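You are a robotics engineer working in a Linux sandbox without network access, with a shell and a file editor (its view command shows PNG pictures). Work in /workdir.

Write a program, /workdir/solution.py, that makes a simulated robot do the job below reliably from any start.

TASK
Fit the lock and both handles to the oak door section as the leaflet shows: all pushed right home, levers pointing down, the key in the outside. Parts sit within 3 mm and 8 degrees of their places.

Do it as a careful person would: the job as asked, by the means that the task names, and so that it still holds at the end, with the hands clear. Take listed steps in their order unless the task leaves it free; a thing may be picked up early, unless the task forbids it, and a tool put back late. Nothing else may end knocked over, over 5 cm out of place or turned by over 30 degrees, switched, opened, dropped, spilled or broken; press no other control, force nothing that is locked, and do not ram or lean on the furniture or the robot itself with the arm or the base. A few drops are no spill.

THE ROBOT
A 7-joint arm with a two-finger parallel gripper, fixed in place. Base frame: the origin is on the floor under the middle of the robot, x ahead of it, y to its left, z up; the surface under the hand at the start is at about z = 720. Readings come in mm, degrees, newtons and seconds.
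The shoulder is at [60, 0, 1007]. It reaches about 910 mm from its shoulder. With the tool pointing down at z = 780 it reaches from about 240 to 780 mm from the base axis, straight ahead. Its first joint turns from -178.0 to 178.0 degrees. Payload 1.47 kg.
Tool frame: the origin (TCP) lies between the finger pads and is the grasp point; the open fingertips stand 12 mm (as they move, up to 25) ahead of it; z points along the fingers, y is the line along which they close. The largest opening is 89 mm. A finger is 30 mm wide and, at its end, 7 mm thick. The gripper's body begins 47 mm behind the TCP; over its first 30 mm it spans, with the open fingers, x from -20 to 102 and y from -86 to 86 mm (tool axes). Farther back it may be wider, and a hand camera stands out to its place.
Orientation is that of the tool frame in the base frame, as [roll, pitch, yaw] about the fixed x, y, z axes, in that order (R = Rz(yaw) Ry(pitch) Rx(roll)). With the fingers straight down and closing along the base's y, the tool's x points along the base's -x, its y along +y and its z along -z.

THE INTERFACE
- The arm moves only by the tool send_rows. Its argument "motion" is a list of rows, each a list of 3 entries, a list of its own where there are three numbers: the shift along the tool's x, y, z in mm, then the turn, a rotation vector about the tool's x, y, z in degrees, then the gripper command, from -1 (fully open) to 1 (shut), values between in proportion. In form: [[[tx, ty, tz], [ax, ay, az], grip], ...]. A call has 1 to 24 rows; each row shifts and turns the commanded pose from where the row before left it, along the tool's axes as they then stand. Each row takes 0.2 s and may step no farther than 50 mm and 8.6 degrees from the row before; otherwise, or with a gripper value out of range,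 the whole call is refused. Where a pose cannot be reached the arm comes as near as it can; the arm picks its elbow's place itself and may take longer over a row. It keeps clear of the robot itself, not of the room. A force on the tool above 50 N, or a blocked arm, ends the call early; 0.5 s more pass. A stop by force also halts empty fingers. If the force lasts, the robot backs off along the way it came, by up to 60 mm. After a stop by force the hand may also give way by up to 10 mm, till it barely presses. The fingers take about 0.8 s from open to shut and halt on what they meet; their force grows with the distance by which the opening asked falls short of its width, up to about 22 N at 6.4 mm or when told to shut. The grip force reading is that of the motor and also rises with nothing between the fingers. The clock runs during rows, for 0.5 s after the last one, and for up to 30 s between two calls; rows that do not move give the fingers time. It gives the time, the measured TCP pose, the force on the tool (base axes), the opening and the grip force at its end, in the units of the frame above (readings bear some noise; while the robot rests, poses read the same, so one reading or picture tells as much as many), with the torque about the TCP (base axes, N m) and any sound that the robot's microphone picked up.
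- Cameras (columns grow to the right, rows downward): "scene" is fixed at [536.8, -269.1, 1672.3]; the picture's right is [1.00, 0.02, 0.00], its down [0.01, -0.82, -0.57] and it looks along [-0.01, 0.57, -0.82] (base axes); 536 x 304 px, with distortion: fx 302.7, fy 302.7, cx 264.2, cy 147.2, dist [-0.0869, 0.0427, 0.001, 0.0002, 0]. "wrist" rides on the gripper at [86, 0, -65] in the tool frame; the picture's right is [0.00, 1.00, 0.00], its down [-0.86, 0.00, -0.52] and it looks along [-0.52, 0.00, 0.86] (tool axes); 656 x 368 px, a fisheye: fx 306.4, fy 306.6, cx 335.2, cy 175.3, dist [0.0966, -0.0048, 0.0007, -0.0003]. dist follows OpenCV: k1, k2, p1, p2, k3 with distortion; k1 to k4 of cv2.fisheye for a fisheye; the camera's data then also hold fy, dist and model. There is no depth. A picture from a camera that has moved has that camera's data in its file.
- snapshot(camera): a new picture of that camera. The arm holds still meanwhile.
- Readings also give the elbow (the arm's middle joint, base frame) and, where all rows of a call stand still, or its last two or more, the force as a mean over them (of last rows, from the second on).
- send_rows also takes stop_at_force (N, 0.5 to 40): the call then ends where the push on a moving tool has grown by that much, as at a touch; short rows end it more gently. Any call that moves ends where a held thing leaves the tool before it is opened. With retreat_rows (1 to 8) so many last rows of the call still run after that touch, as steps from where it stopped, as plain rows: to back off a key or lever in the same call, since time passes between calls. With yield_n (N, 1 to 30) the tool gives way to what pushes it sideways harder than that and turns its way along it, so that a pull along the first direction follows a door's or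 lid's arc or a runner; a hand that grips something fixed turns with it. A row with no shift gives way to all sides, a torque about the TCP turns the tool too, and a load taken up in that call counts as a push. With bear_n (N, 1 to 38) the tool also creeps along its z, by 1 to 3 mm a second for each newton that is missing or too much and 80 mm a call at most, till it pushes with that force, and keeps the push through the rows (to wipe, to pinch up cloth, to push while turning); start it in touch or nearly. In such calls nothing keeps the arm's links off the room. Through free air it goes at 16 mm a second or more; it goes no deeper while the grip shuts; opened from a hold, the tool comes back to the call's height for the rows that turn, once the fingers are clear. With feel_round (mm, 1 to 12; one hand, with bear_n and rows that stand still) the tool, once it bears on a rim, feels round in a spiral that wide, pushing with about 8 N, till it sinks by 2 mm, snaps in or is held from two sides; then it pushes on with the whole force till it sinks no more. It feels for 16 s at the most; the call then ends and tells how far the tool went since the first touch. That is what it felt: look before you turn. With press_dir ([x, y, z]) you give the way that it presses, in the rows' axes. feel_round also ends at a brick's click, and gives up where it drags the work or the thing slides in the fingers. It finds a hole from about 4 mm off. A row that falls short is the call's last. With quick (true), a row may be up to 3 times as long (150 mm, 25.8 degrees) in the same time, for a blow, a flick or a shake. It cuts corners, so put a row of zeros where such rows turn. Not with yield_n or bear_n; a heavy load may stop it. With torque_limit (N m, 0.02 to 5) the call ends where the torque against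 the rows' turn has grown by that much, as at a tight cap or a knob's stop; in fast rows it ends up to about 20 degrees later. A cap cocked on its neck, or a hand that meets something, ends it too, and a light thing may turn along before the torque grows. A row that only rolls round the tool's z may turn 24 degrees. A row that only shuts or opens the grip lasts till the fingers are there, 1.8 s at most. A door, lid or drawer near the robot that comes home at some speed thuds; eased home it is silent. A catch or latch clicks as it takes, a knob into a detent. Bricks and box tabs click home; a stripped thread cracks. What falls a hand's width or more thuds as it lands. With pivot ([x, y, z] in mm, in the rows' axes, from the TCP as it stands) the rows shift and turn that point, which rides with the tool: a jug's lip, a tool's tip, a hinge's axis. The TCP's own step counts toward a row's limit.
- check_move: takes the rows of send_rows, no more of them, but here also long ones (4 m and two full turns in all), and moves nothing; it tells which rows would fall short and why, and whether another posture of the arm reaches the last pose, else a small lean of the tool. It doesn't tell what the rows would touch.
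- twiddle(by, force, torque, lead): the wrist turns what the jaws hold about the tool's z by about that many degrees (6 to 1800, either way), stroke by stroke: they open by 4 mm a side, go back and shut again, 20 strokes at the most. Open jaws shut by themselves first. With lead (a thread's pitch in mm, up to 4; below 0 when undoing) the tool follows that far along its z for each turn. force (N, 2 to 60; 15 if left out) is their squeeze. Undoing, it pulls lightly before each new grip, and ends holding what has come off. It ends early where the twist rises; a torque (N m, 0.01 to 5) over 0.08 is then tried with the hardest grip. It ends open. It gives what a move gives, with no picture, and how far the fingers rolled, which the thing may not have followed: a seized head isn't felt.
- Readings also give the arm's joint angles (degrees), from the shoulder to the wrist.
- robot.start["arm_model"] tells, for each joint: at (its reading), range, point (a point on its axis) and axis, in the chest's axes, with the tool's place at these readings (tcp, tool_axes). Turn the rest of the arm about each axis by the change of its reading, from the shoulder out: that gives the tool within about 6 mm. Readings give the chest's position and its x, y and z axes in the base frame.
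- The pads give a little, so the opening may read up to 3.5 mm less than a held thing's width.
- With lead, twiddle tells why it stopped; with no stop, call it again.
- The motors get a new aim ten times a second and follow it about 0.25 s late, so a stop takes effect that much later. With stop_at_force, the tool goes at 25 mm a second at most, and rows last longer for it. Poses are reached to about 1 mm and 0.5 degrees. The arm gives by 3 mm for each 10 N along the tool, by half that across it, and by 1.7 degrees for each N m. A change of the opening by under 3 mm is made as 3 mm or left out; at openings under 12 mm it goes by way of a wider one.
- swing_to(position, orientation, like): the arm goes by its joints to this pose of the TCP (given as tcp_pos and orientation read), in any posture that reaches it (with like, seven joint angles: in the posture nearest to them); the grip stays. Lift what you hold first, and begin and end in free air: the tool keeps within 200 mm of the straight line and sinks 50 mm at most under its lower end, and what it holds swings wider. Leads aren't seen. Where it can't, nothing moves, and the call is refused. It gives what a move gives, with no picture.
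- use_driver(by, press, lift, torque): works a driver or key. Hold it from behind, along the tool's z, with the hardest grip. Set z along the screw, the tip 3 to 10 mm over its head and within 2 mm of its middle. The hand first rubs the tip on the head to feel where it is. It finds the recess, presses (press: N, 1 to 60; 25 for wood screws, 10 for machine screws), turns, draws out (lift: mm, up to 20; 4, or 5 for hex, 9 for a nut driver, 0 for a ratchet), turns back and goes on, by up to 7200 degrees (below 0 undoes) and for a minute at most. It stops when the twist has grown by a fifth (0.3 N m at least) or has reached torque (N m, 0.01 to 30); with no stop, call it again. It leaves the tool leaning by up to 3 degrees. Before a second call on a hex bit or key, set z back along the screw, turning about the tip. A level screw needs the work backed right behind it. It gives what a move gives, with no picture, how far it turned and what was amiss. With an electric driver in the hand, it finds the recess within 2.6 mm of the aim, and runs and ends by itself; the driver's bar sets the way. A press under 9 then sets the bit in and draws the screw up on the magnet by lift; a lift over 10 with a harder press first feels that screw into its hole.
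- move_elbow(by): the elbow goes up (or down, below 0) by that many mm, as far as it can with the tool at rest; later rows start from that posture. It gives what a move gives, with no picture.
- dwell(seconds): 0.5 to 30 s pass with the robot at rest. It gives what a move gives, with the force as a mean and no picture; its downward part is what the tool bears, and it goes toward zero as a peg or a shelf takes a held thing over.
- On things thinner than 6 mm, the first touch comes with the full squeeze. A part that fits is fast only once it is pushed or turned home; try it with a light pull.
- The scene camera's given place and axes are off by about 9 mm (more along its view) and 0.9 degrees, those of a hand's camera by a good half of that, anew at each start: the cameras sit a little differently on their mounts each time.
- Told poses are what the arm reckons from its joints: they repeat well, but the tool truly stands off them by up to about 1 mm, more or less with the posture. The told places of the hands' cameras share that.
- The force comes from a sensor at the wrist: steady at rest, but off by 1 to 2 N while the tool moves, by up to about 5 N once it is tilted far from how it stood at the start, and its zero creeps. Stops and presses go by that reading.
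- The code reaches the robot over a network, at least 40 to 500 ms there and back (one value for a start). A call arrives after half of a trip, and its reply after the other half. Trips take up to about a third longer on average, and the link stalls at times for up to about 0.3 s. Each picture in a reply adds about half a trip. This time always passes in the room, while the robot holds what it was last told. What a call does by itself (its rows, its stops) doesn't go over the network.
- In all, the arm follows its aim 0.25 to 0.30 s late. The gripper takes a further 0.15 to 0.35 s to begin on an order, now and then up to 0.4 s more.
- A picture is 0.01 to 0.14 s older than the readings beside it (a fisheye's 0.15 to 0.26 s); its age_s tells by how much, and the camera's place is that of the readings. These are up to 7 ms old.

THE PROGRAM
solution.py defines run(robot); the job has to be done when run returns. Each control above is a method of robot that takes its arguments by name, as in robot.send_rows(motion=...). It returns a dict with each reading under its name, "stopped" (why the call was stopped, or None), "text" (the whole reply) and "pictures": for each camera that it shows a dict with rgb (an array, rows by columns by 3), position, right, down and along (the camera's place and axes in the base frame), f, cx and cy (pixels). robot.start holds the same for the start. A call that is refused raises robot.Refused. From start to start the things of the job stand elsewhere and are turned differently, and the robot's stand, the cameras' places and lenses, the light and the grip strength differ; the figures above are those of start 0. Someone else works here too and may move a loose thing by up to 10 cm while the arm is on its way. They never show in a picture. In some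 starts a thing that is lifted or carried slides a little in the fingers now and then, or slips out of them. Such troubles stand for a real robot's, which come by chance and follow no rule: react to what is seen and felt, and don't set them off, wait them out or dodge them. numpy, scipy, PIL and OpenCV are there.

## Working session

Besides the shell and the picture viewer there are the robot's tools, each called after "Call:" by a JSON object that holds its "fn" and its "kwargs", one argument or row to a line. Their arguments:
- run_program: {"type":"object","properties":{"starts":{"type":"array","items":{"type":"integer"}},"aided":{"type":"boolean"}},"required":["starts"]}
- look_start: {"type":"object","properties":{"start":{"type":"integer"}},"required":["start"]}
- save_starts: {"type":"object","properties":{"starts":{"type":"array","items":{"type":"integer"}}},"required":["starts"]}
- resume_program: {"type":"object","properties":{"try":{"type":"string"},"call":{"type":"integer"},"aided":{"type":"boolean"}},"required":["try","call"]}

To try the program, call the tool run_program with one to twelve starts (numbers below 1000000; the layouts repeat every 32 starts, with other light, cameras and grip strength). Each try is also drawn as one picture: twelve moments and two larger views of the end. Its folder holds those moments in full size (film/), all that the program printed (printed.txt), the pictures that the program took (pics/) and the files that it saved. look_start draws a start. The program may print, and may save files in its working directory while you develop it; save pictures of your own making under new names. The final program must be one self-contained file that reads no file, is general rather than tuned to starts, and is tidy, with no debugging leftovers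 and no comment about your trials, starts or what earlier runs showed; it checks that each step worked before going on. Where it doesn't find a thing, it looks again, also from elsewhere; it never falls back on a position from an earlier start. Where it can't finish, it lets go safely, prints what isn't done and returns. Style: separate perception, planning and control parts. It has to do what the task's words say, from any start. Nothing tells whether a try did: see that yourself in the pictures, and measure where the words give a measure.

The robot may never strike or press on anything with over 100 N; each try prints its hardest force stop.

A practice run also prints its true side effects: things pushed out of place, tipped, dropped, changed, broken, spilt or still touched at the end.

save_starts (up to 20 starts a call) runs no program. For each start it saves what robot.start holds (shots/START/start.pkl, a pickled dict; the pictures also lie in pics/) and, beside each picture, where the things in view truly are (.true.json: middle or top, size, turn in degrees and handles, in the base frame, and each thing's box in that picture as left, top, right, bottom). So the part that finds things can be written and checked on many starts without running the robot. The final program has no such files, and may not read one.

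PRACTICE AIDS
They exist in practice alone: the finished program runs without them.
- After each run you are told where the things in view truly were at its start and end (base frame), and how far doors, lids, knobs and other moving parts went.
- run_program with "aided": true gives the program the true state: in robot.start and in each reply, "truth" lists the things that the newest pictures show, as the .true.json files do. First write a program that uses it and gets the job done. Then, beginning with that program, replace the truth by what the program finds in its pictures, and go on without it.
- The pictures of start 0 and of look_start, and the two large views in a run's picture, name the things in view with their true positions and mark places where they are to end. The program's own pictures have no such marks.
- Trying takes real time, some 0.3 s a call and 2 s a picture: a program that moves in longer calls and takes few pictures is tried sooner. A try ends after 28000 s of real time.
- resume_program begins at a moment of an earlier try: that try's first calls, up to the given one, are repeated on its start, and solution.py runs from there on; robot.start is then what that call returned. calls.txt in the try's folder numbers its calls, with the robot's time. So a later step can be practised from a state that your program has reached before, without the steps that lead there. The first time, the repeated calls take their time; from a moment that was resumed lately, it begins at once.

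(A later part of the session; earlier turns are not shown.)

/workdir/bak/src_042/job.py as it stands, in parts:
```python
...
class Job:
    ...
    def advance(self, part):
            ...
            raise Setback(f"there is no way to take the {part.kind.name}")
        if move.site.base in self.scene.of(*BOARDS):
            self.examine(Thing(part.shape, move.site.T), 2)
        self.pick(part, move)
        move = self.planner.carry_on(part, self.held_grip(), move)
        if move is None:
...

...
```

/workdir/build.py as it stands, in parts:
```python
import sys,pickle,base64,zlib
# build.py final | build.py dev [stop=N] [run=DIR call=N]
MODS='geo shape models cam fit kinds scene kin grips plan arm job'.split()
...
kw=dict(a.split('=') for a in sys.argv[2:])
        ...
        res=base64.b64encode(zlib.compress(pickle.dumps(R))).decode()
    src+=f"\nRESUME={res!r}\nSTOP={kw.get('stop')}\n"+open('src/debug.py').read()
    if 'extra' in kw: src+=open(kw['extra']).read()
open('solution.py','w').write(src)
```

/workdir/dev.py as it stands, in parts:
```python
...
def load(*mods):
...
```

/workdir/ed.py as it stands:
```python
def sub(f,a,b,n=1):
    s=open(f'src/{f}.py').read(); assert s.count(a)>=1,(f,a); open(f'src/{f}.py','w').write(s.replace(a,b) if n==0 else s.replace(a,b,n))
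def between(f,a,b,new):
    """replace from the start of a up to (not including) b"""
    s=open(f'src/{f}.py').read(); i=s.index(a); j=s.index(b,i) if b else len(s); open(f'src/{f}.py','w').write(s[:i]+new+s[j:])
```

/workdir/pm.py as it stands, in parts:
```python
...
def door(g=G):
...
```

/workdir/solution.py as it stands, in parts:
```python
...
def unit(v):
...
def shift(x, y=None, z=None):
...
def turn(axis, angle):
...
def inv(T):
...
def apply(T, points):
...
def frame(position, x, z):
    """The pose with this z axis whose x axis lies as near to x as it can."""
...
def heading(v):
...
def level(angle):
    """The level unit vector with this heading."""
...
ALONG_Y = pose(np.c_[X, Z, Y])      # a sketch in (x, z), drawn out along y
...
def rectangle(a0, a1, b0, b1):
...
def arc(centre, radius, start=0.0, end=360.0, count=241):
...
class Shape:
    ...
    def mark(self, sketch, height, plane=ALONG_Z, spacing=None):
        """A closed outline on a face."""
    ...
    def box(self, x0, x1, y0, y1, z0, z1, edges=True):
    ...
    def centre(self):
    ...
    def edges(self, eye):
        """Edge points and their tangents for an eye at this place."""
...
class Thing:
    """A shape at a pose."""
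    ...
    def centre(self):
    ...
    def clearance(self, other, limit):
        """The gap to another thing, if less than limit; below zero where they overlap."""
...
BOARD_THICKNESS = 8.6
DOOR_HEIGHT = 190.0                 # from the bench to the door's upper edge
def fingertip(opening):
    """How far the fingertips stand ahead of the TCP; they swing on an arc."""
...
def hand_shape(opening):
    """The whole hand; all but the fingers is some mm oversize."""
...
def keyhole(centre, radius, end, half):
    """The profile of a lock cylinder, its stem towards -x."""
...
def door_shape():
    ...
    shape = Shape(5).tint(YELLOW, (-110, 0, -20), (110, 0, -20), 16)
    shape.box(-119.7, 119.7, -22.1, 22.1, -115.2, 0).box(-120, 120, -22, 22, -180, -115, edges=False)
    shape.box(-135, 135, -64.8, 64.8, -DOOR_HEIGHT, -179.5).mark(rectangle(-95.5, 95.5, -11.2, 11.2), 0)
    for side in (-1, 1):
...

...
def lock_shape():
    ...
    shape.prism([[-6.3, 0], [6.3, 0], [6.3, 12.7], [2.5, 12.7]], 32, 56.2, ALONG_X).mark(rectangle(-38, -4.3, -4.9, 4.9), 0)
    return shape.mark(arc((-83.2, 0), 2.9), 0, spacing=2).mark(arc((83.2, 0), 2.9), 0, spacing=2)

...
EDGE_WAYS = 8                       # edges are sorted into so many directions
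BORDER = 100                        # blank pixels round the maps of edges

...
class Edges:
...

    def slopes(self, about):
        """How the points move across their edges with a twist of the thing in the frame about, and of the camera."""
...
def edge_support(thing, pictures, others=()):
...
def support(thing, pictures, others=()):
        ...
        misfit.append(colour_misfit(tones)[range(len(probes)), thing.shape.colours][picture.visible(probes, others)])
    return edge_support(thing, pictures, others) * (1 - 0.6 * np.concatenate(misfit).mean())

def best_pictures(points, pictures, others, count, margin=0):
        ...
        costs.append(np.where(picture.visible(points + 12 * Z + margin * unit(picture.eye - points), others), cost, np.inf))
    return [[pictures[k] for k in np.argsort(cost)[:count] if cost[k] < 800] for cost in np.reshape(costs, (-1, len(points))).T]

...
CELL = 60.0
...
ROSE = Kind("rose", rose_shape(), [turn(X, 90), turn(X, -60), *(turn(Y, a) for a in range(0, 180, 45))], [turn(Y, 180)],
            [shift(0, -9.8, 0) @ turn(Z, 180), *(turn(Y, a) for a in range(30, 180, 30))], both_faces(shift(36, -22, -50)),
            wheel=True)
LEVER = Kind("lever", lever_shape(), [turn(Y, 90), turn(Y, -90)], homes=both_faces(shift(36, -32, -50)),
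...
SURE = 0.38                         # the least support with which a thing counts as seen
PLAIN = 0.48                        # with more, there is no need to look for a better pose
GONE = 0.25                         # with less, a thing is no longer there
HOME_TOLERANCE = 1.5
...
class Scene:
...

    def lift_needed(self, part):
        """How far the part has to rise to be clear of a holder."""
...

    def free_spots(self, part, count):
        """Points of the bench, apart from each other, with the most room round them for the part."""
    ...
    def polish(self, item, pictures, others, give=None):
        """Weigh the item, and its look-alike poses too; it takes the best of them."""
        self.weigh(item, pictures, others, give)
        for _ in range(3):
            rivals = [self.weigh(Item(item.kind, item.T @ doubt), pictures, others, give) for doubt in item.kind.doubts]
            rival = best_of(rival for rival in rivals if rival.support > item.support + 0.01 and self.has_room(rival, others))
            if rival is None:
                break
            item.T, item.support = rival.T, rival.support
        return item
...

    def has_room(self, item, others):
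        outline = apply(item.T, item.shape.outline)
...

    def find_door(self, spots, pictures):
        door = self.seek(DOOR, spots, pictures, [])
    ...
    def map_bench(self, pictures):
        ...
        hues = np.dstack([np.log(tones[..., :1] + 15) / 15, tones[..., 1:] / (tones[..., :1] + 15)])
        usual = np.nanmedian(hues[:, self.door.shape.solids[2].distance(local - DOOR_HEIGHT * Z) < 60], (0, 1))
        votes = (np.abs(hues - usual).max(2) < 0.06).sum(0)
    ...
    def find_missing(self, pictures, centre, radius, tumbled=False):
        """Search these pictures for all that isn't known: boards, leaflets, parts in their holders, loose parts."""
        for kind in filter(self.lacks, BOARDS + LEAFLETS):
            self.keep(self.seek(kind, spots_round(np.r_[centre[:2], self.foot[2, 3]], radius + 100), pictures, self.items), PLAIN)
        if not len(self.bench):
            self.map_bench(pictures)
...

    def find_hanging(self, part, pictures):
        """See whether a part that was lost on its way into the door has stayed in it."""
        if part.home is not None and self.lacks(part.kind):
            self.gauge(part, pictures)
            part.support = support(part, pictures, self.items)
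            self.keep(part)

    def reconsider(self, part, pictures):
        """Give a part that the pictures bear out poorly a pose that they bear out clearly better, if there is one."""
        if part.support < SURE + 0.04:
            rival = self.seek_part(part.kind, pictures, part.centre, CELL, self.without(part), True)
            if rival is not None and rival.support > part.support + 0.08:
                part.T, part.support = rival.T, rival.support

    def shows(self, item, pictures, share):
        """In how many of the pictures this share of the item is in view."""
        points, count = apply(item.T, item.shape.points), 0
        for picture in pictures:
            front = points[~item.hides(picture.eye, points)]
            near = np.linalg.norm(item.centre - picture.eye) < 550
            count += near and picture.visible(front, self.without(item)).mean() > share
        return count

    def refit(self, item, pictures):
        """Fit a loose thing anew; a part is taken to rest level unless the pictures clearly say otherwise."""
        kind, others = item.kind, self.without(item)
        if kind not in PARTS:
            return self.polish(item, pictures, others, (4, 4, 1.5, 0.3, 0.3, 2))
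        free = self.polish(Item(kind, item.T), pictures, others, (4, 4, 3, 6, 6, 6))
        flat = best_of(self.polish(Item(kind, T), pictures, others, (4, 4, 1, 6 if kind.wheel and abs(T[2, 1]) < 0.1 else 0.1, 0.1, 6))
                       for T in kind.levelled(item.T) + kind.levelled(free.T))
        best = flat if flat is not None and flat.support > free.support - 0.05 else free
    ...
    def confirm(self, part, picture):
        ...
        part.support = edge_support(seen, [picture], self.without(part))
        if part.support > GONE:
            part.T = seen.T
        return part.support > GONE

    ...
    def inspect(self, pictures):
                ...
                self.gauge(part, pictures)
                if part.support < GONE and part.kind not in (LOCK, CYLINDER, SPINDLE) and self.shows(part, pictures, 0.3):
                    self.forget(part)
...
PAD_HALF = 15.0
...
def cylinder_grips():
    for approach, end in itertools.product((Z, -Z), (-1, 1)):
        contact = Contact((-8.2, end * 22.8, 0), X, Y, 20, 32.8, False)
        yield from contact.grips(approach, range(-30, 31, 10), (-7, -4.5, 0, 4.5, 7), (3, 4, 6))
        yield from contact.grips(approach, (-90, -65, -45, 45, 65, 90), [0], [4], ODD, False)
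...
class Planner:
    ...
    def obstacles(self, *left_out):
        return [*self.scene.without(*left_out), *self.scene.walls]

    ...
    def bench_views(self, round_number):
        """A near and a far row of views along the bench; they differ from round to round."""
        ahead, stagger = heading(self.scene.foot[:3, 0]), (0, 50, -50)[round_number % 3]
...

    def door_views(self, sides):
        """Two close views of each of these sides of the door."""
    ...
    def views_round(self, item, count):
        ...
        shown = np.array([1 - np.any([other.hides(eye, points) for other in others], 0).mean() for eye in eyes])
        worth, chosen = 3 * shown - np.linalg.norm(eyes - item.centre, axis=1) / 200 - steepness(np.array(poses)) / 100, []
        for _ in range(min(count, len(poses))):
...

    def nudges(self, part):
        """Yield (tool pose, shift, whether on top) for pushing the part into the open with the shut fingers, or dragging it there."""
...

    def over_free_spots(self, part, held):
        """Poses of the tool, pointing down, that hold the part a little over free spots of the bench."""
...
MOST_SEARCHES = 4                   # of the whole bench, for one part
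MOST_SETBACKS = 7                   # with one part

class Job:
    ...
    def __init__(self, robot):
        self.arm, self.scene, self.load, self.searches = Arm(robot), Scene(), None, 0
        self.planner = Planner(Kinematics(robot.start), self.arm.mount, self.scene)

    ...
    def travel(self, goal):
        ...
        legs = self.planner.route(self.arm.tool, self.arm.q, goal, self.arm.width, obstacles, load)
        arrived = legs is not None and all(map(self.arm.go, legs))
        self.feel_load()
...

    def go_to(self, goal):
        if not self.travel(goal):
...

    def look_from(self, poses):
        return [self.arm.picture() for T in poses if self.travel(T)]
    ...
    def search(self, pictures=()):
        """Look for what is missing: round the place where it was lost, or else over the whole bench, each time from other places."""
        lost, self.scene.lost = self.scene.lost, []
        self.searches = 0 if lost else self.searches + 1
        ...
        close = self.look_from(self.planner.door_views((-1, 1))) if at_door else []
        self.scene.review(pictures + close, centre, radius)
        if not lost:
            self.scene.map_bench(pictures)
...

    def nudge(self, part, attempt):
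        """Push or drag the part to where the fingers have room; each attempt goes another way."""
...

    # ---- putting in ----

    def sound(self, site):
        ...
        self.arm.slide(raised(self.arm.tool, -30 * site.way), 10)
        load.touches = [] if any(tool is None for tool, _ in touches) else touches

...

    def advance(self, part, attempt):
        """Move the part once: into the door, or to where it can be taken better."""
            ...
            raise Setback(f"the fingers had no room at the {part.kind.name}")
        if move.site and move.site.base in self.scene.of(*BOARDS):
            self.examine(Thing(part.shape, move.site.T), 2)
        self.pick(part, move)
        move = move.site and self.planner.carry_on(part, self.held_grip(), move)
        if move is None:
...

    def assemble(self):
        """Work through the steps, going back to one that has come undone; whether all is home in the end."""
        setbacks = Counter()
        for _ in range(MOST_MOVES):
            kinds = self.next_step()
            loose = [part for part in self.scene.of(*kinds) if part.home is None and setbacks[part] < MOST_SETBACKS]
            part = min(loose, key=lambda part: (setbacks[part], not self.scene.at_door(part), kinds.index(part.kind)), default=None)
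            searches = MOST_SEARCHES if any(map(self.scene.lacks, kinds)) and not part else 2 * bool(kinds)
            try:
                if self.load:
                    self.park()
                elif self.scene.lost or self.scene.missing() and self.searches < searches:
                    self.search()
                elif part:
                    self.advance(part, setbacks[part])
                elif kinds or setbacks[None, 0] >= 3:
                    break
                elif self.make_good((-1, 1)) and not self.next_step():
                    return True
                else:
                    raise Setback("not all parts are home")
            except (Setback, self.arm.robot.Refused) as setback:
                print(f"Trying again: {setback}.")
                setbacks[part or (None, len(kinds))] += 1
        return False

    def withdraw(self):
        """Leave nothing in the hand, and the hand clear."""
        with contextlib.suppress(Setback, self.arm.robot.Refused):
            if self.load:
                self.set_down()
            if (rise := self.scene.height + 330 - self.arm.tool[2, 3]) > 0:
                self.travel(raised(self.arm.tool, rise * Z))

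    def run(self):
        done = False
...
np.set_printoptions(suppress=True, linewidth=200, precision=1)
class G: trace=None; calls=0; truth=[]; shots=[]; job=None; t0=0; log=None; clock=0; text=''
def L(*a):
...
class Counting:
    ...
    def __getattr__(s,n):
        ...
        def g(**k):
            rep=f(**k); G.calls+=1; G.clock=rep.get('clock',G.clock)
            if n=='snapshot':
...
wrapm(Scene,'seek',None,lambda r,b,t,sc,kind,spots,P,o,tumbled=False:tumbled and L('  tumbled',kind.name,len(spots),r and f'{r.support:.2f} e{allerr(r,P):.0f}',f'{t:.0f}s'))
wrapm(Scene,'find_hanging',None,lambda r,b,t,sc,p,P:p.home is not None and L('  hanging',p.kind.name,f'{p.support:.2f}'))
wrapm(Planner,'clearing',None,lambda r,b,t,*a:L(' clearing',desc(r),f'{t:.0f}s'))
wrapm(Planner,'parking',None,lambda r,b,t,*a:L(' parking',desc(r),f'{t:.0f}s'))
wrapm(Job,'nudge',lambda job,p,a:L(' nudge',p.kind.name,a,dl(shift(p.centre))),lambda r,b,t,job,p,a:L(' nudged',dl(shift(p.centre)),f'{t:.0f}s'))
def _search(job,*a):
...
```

View /workdir/ov.png

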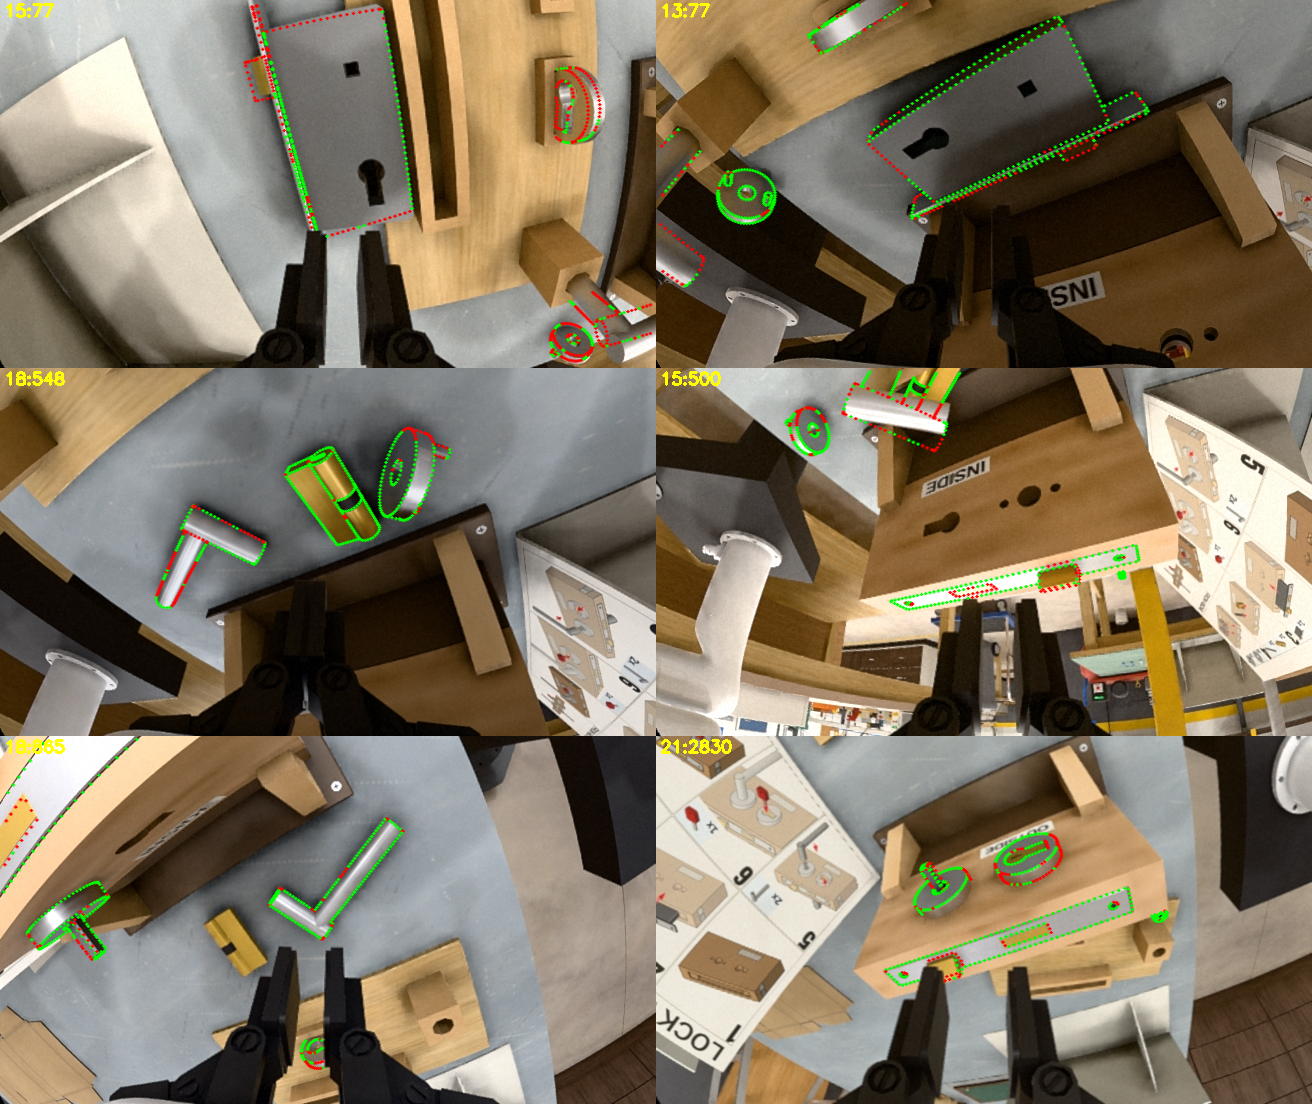

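```bash
cd /workdir; cat > p1.py <<'E'
from ed import *
# ---- support ----
sub('cam','''BORDER = 100 ''','''JITTERS = np.array([step for step in itertools.product(np.arange(-1.5, 1.6, 0.75), repeat=2) if np.hypot(*step) < 1.8])    # pixels
BORDER = 100 ''')
sub('cam','''    def slopes(self, about):''','''    def agreement(self):
        """From 0 to 1, how well steps lie on the edges, on all sides of the thing, once the picture is shifted a little to suit."""
        ways = self.offsets - (JITTERS @ self.normals.T)[..., None]
        trust = (self.strengths ** 2 / (self.strengths ** 2 + 8.0 ** 2) * np.exp(-0.5 * ways ** 2)).max(2)
        weights = 1 / np.exp(-0.5 * cdist(self.origin, self.origin, "sqeuclidean") / 1.5 ** 2).sum(1)
        outward = self.normals * np.where(np.sum(self.normals * (self.origin - self.origin.mean(0)), 1) < 0, -1, 1)[:, None]
        sides = (heading(outward.T) % 360 // 45).astype(int)
        shares, trusted = np.bincount(sides, weights), np.bincount(sides, weights * trust[np.argmax(trust @ weights)])
        return np.average(np.cbrt(trusted / shares.clip(1e-9)), weights=shares) ** 3

    def slopes(self, about):''')
sub('fit','''    return edge_support(thing, pictures, others) * (1 - 0.6 * np.concatenate(misfit).mean())''',
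'''    found = [edges for edges in (Edges(picture, thing, [thing, *others], 4) for picture in pictures) if len(edges.points)]
    agreement = sum(len(edges.points) * edges.agreement() for edges in found) / (sum(len(edges.points) for edges in found) + 20)
    return agreement * (1 - 0.6 * np.concatenate(misfit).mean())''')
sub('fit','np.reshape(costs, (-1, len(points))).T','np.reshape(costs, (len(pictures), len(points))).T')
# ---- models ----
sub('models','''    shape.box(-119.7, 119.7, -22.1, 22.1, -115.2, 0).box(-120, 120, -22, 22, -180, -115, edges=False)
    shape.box(-135, 135, -64.8, 64.8, -DOOR_HEIGHT, -179.5).mark(rectangle(-95.5, 95.5, -11.2, 11.2), 0)''',
'''    shape.box(-135, 135, -64.8, 64.8, -DOOR_HEIGHT, -179.5).box(-120, 120, -22, 22, -180, -115, edges=False)
    shape.box(-119.7, 119.7, -22.1, 22.1, -115.2, 0).mark(rectangle(-95.5, 95.5, -11.2, 11.2), 0)''')
sub('scene','self.door.shape.solids[2]','self.door.shape.solids[0]')
sub('models','''    return shape.mark(arc((-83.2, 0), 2.9)''','''    for y in (-6.5, 6.5):
        shape.mark(keyhole((-30, -50), 9, -55.3, 5.5), y, ALONG_Y, 3).mark(rectangle(31.7, 40.3, -54.3, -45.7), y, ALONG_Y, 3)
    return shape.mark(arc((-83.2, 0), 2.9)''')
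sub('kinds','''[shift(0, -9.8, 0) @ turn(Z, 180), *(turn(Y, a) for a in range(30, 180, 30))], both_faces(shift(36, -22, -50)),
            wheel=True)''','''[*(shift(0, -9.8, 0) @ turn(Z, 180) @ turn(Y, a) for a in range(0, 180, 45)), *(turn(Y, a) for a in range(30, 180, 30))],
            both_faces(shift(36, -22, -50)), wheel=True)
LOOK_ALIKES = {PLATE: (ROSE, shift(0, 4.9, 0)), ROSE: (PLATE, shift(0, -4.9, 0))}''')
sub('grips','''    for approach, end in itertools.product((Z, -Z), (-1, 1)):
        contact = Contact((-8.2, end * 22.8, 0), X, Y, 20, 32.8, False)
        yield from contact.grips(approach, range(-30, 31, 10), (-7, -4.5, 0, 4.5, 7), (3, 4, 6))''',
'''    for side, end, roll in itertools.product((-1, 1), (-1, 1), (0, -8, 8)):
        closing, approach = apply(turn(Y, roll), [X, side * Z])
        contact = Contact((-8.2, end * 22.8, 0), closing, Y, 20, 32.8, False)
        yield from contact.grips(approach, range(-30, 31, 10), (-7, -4.5, 0, 4.5, 7), (3, 4.5, 6), abs(roll) / 8)''')
# ---- scene ----
sub('scene','''PLAIN = 0.48                        # with more, there is no need to look for a better pose
GONE = 0.25                         # with less, a thing is no longer there''','''PLAIN = 0.5                         # with more, there is no need to look for a better pose
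GONE = 0.28                         # with less, a thing is no longer there
FAINT = 0.25                        # likewise, of the support by its edges just where they should be''')
sub('scene','''        if part.support > GONE:
            part.T = seen.T
        return part.support > GONE''','''        if part.support > FAINT:
            part.T = seen.T
        return part.support > FAINT''')
sub('scene','if part.support < GONE and part.kind not in','if part.support < FAINT and part.kind not in')
between('scene','    def lift_needed','    def free_spots','''    def neighbours(self, part, gap):
        """The loose parts, out of their holders, that lie this near to the part; the nearest first."""
        loose = [other for other in self.without(part) if other.kind in PARTS and other.home is None and not self.in_holder(other)]
        return sorted((other for other in loose if part.clearance(other, gap) < gap), key=lambda other: part.clearance(other, gap))

    def lift_needed(self, part):
        """How far the part has to rise to be well clear of what it sits in."""
        return next((rise for rise in (45, 75, 100) if all(Thing(part.shape, shift(0, 0, rise - 12) @ part.T).clearance(base, 0) > -2.5
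                                                           for base in self.of(DOOR, *BOARDS))), 45)

''')
between('scene','        self.weigh(item, pictures, others, give)\n        for _ in range(3)','            if rival is None:','''        self.weigh(item, pictures, others, give)
        apart = [other for other in others if item.clearance(other, 0) > -4]
        for _ in range(3):
            least = 0 if self.sunk(item) else item.support + 0.01
            rivals = [self.weigh(Item(item.kind, item.T @ doubt), pictures, others, give) for doubt in item.kind.doubts]
            rival = best_of(rival for rival in rivals if rival.support > least and self.has_room(rival, apart))
''')
between('scene','    def has_room','    def find_door','''    def sunk(self, item):
        """Whether it is a part that would reach into the bench, or into the slab of a board or of the door."""
        if item.kind not in PARTS:
            return False
        points = apply(item.T, item.shape.outline)
        points = points[np.linalg.norm(points - item.centre, axis=1) < 45]
        over = [np.all(np.abs(apply(inv(base.T), points)[:, :2]) < base.shape.solids[0].corners.max(0)[:2] - 6, 1)
                for base in self.of(DOOR, *BOARDS)]
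        return np.any(points[:, 2] < self.height + BOARD_THICKNESS * np.any(over, 0) - 5)

    def has_room(self, item, others):
        cores = apply(item.T, item.shape.spheres[:, :3])
        return not self.sunk(item) and all(item.clearance(other, 0) > -6 and (other.kind is not item.kind or other.distance(cores, 0) > -2)
                                           for other in others)

''')
between('scene','        for kind in filter(self.lacks, BOARDS + LEAFLETS):','        if not len(self.bench)','''        spots = spots_round(np.r_[centre[:2], self.height], radius + 100)
        for kinds, least in ((BOARDS, SURE), (LEAFLETS, PLAIN)):
            while self.keep(best_of(filter(None, (self.seek(kind, spots, pictures, self.items) for kind in filter(self.lacks, kinds)))), least):
                pass
''')
between('scene','    def find_hanging','    def shows','''    def find_hanging(self, part, pictures):
        """See whether a part that was lost on its way into the door has stayed in it; the lock may have stuck aslant."""
        found = []
        if part.home is not None and self.lacks(part.kind):
            self.gauge(part, pictures)
            part.support = support(part, pictures, self.items)
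            found.append(part)
        for tilt, rise in itertools.product((-36, -24, -12, 12, 24, 36), (0, 15, 30)) if part.kind is LOCK and self.lacks(LOCK) else ():
            stuck = Item(LOCK, self.door.T @ shift(0, 0, rise + 1.4 * abs(tilt) - 37) @ turn(Y, tilt) @ shift(0, 0, 37))
            fit([stuck], pictures, self.items, (8, 1, 8, 1, 6, 1), (16, 8, 4, 2.5), stuck.T)
            stuck.support = support(stuck, pictures, self.items) - 0.05
            found.append(stuck)
        self.keep(best_of(found), SURE if part.kind.through else PLAIN - 0.05)

    def reconsider(self, part, pictures, in_doubt):
        """Give a part that is in doubt a pose that the pictures bear out clearly better; whether it is of its kind at all."""
        others = self.without(part)
        if in_doubt or part.support < SURE + 0.05:
            rival = self.seek_part(part.kind, pictures, part.centre, CELL, others, True)
            if rival is not None and rival.support > part.support + 0.06:
                part.T, part.support = rival.T, rival.support
        if part.kind in LOOK_ALIKES:
            kind, step = LOOK_ALIKES[part.kind]
            rival = self.polish(Item(kind, part.T @ step), pictures, others)
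            if rival.support > part.support + 0.06 and self.unfitted(kind):
                self.items = [*others, rival]
                if len(self.of(kind)) > len(kind.homes):
                    self.items.remove(min((item for item in others if item.kind is kind and item.home is None), key=self.worth))
        return part in self.items

''')
# ---- plan ----
sub('plan','''        return [*self.scene.without(*left_out), *self.scene.walls]''','''        """All things but these, and the room where a part that was lost up at the door may have stayed."""
        ghosts = [item for item in self.scene.lost if self.scene.at_door(item) and item.centre[2] > self.scene.height + 100]
        return [*self.scene.without(*left_out), *self.scene.walls, *ghosts]''')
between('plan','        """A near and a far row of views','    def door_views','''        """Three rows of views along the bench, the last one of what stands behind the door; they differ from round to round."""
        ahead, stagger = heading(self.scene.foot[:3, 0]), (0, 50, -50)[round_number % 3]
        rows = [(-70, y, 0, 14, 405) for y in (-340, -120, 120, 340)] + [(150, y, 0, -14, 405) for y in (340, 120, -120, -340)]
        rows += [(300, y, 120, -28, 400) for y in (-220, 150) if round_number == 0]
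        return self.one_view_each((apply(self.scene.foot, (x - abs(stagger), y + stagger, z)), ahead - stagger / 2, slant, distance)
                                  for x, y, z, slant, distance in rows)

''')
sub('plan','steepness(np.array(poses)) / 100','steepness(np.reshape(poses, (-1, 4, 4))) / 100')
between('plan','    def nudges','    def over_free_spots','''    def nudges(self, part, on_top):
        """Yield (tool pose, shift) for pushing the part into the open with the shut fingers, or for dragging it there by its top."""
        obstacles, spheres = self.obstacles(part), part.shape.spheres
        middle = apply(part.T, spheres[np.argmax(spheres[:, 3]), :3]) * (1, 1, 0)
        outline, headings = apply(part.T, part.shape.outline), []
        leans = [-Z, *(lean * level(heading(middle) + angle) - Z for lean in (0.3, 0.7) for angle in range(0, 360, 45))]
        for way in self.ways_out(part, obstacles):
            ahead, aside = unit(way), np.cross(Z, unit(way))
            if any(ahead @ earlier > 0.8 for earlier in headings):
                continue
            lane = outline[np.abs((outline - middle) @ aside) < PAD_HALF]
            rear, low, top = ((lane - middle) @ ahead).min(), lane[:, 2].min(), lane[:, 2].max()
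            tips = ([middle + offset + top * Z for offset in (0 * Z, 7 * ahead, 7 * aside, -7 * aside)] if on_top else
                    [middle + (rear - back) * ahead + height * Z for height in np.linspace(low + 2, top - 4, 3) for back in (10, 18)])
            for tip, lean, x in itertools.product(tips, leans, (aside, -aside, ahead, -ahead)):
                T = frame(tip - fingertip(0) * unit(lean), x, lean)
                T = raised(T, (PAD_HALF * abs(T[2, 0]) + 7.5 * abs(T[2, 1])) * Z)
                shove = way if on_top else way + 8 * ahead
                poses = [raised(T, offset) for offset in (0 * Z, shove / 2, shove, 25 * Z, APPROACH * Z, shove + APPROACH * Z)]
                if (all(self.gap(P, 0, obstacles, 1) >= 1 for P in poses) and self.arm_is_free(poses[::2], obstacles)
                        and (on_top or all(Thing(hand_shape(0), P).clearance(part, 1) >= 1 for P in (T, poses[3])))):
                    headings.append(ahead)
                    yield T, shove
                    break

''')
# ---- job ----
sub('job','''MOST_SETBACKS = 7                   # with one part''','''MOST_TRIES = 12                     # for each part; a setback counts as one, a move that goes as planned as half''')
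between('job','        arrived = legs is not None and all','    def go_to','''        for leg in legs or ():
            start = self.arm.tool
            if not self.arm.go(leg):
                self.arm.slide(in_steps(self.arm.tool, start, 25, 5)[0], 3, 2 * TOUCH)
                self.arm.slide(raised(self.arm.tool, APPROACH * Z), 4, 2 * TOUCH)
                self.feel_load()
                raise Setback("the arm was stopped on its way")
        self.feel_load()
        return legs is not None

''')
between('job','        lost, self.scene.lost = self.scene.lost, []','        self.searches =','''        lost = list(self.scene.lost)
''')
sub('job','''        self.scene.review(pictures + close, centre, radius)
        if not lost:''','''        self.rise(330)
        self.scene.review(pictures + close, centre, radius)
        if not lost:''')
sub('job','''    def look_from(self''','''    def rise(self, height):
        """Take the tool up to this height over the bench, if it is lower and there is a way."""
        if (rise := self.scene.height + height - self.arm.tool[2, 3]) > 0:
            self.travel(raised(self.arm.tool, rise * Z))

    def look_from(self''')
sub('job','''            if (rise := self.scene.height + 330 - self.arm.tool[2, 3]) > 0:
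                self.travel(raised(self.arm.tool, rise * Z))

    def run''','''            self.rise(330)

    def run''')
between('job','    def nudge(','    # ---- putting in','''    def nudge(self, part):
        """Push or drag the part to where the fingers have room; each time it goes another way."""
        self.nudged[part.kind] += 1
        pushes, drags = ([(*nudge, on_top) for nudge in itertools.islice(self.planner.nudges(part, on_top), 2)] for on_top in (False, True))
        if not (nudges := pushes[:1] + drags[:1] + pushes[1:] + drags[1:]):
            raise Setback(f"there is no way to get at the {part.kind.name}")
        start, shove, on_top = nudges[(self.nudged[part.kind] - 1) % len(nudges)]
        self.arm.open_to(0)
        self.go_to(raised(start, APPROACH * Z))
        if self.arm.slide(raised(start, 4 * on_top * Z), 3, TOUCH):
            if on_top:
                self.arm.press(raised(start, -14 * Z), 9 if part.kind is LOCK else 4)
            before = self.arm.tool
            self.arm.slide(raised(self.arm.goal, shove - on_top * (2.7 if part.kind is LOCK else 1.3) * Z), 2, 12)
            part.T = raised(part.T, (self.arm.tool - before)[:3, 3] * (1, 1, 0) - 6 * (not on_top) * unit(shove))
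        self.arm.slide(raised(self.arm.tool, APPROACH * Z), 8)

    def make_room(self, part):
        """Move the part, or one that is in its way, into the open."""
        for thing in [part, *self.scene.neighbours(part, 25)] if len(part.failed) < 3 else ():
            if self.planner.clearing(thing) and thing is not part:
                self.examine(thing, 3)
            if move := self.planner.clearing(thing):
                self.pick(thing, move)
                return self.park()
        part.failed.clear()
        if not self.scene.in_holder(part):
            self.nudge(part)

''')
sub('job','''        self.planner = Planner(''','''        self.nudged = Counter()
        self.planner = Planner(''')
sub('job','''        load.touches = [] if any(tool is None for tool, _ in touches) else touches''','''        load.touches, load.in_doubt = touches, load.in_doubt or any(tool is None for tool, _ in touches)
        self.trust_load(site)''')
between('job','    def advance(','        if move.site and move.site.base','''    def advance(self, part, in_doubt):
        """Move the part once: into the door, or to where it can be taken better."""
        if not self.scene.reconsider(part, self.examine(part, 3), in_doubt):
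            raise Setback(f"what was taken for a {part.kind.name} is another part")
        move = self.planner.next_move(part) if len(part.failed) < 3 else None
        if move is None:
            self.make_room(part)
            raise Setback(f"the fingers had no room at the {part.kind.name}")
''')
sub('job','if move.site and move.site.base in','if move.site.base in')
sub('job','move = move.site and self.planner.carry_on','move = self.planner.carry_on')
between('job','    def assemble','    def withdraw','''    def assemble(self):
        """Work through the steps, going back to one that has come undone; whether all is home in the end."""
        tries, setbacks = Counter(), Counter()
        for _ in range(MOST_MOVES):
            kinds = self.next_step()
            loose = [part for part in self.scene.of(*kinds) if part.home is None and tries[part.kind] < MOST_TRIES * len(part.kind.homes)]
            part = min(loose, key=lambda part: (setbacks[part], not self.scene.at_door(part), kinds.index(part.kind)), default=None)
            searches = MOST_SEARCHES if any(map(self.scene.lacks, kinds)) and not part else 2 * bool(kinds)
            try:
                if self.load:
                    self.park()
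                elif self.scene.lost or self.scene.missing() and self.searches < searches:
                    self.search()
                elif part:
                    tries[part.kind] += 1
                    self.advance(part, setbacks[part] > 0)
                elif kinds or setbacks[None, 0] >= 3:
                    break
                elif self.make_good((-1, 1)) and not self.next_step():
                    return True
                else:
                    raise Setback("not all parts are home")
            except self.troubles as trouble:
                print(f"Trying again: {trouble}.")
                setbacks[part or (None, len(kinds))] += 1
        return False

''')
sub('job','''MOST_TRIES = 12                     # for each part; a setback counts as one, a move that goes as planned as half''','''MOST_TRIES = 14                     # at moving one part''')
sub('job','''        self.nudged = Counter()
''','''        self.nudged, self.troubles = Counter(), (Setback, robot.Refused, ValueError)
''')
sub('job','contextlib.suppress(Setback, self.arm.robot.Refused)','contextlib.suppress(*self.troubles)')
sub('job','''        except (Setback, self.arm.robot.Refused) as setback:
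            print(f"Giving up: {setback}.")''','''        except self.troubles as trouble:
            print(f"Giving up: {trouble}.")''')
# ---- harness ----
sub('debug',"rep=f(**k); G.calls+=1;","if G.clock>CAP and not G.capped: G.capped=1; L('CAP'); raise Cap()\n            rep=f(**k); G.calls+=1;")
sub('debug',"class G: trace=None;","class Cap(Exception): pass\n_print=print\ndef print(*a,**k):\n    import sys\n    if sys.exc_info()[0] is not None and sys.exc_info()[0] not in (Setback,Cap) and 'file' not in k: L('ERROR',traceback.format_exc())\n    if 'file' in k or not a[0].startswith('Trying'): _print(*a,**k)\nclass G: capped=0; trace=None;")
sub('debug',"wrapm(Job,'nudge',lambda job,p,a:L(' nudge',p.kind.name,a,dl(shift(p.centre))),lambda r,b,t,job,p,a:","wrapm(Job,'nudge',lambda job,p:L(' nudge',p.kind.name,dl(shift(p.centre))),lambda r,b,t,job,p:")
sub('debug',"lambda r,b,t,sc,p,P:p.home is not None and L('  hanging',p.kind.name,f'{p.support:.2f}'))","lambda r,b,t,sc,p,P:(p.home is not None or p.kind is LOCK) and L('  hanging',p.kind.name,f'{p.support:.2f}',not sc.lacks(p.kind)))")
s=open('build.py').read().replace("""STOP={kw.get('stop')}\\n""","""STOP={kw.get('stop')}\\nCAP={kw.get('cap',3600)}\\n"""); open('build.py','w').write(s)
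E
python3 p1.py && python3 build.py dev stop=0 && python3 -c "import solution" && grep -n CAP= solution.py
```

```text
2468:CAP=3600
```

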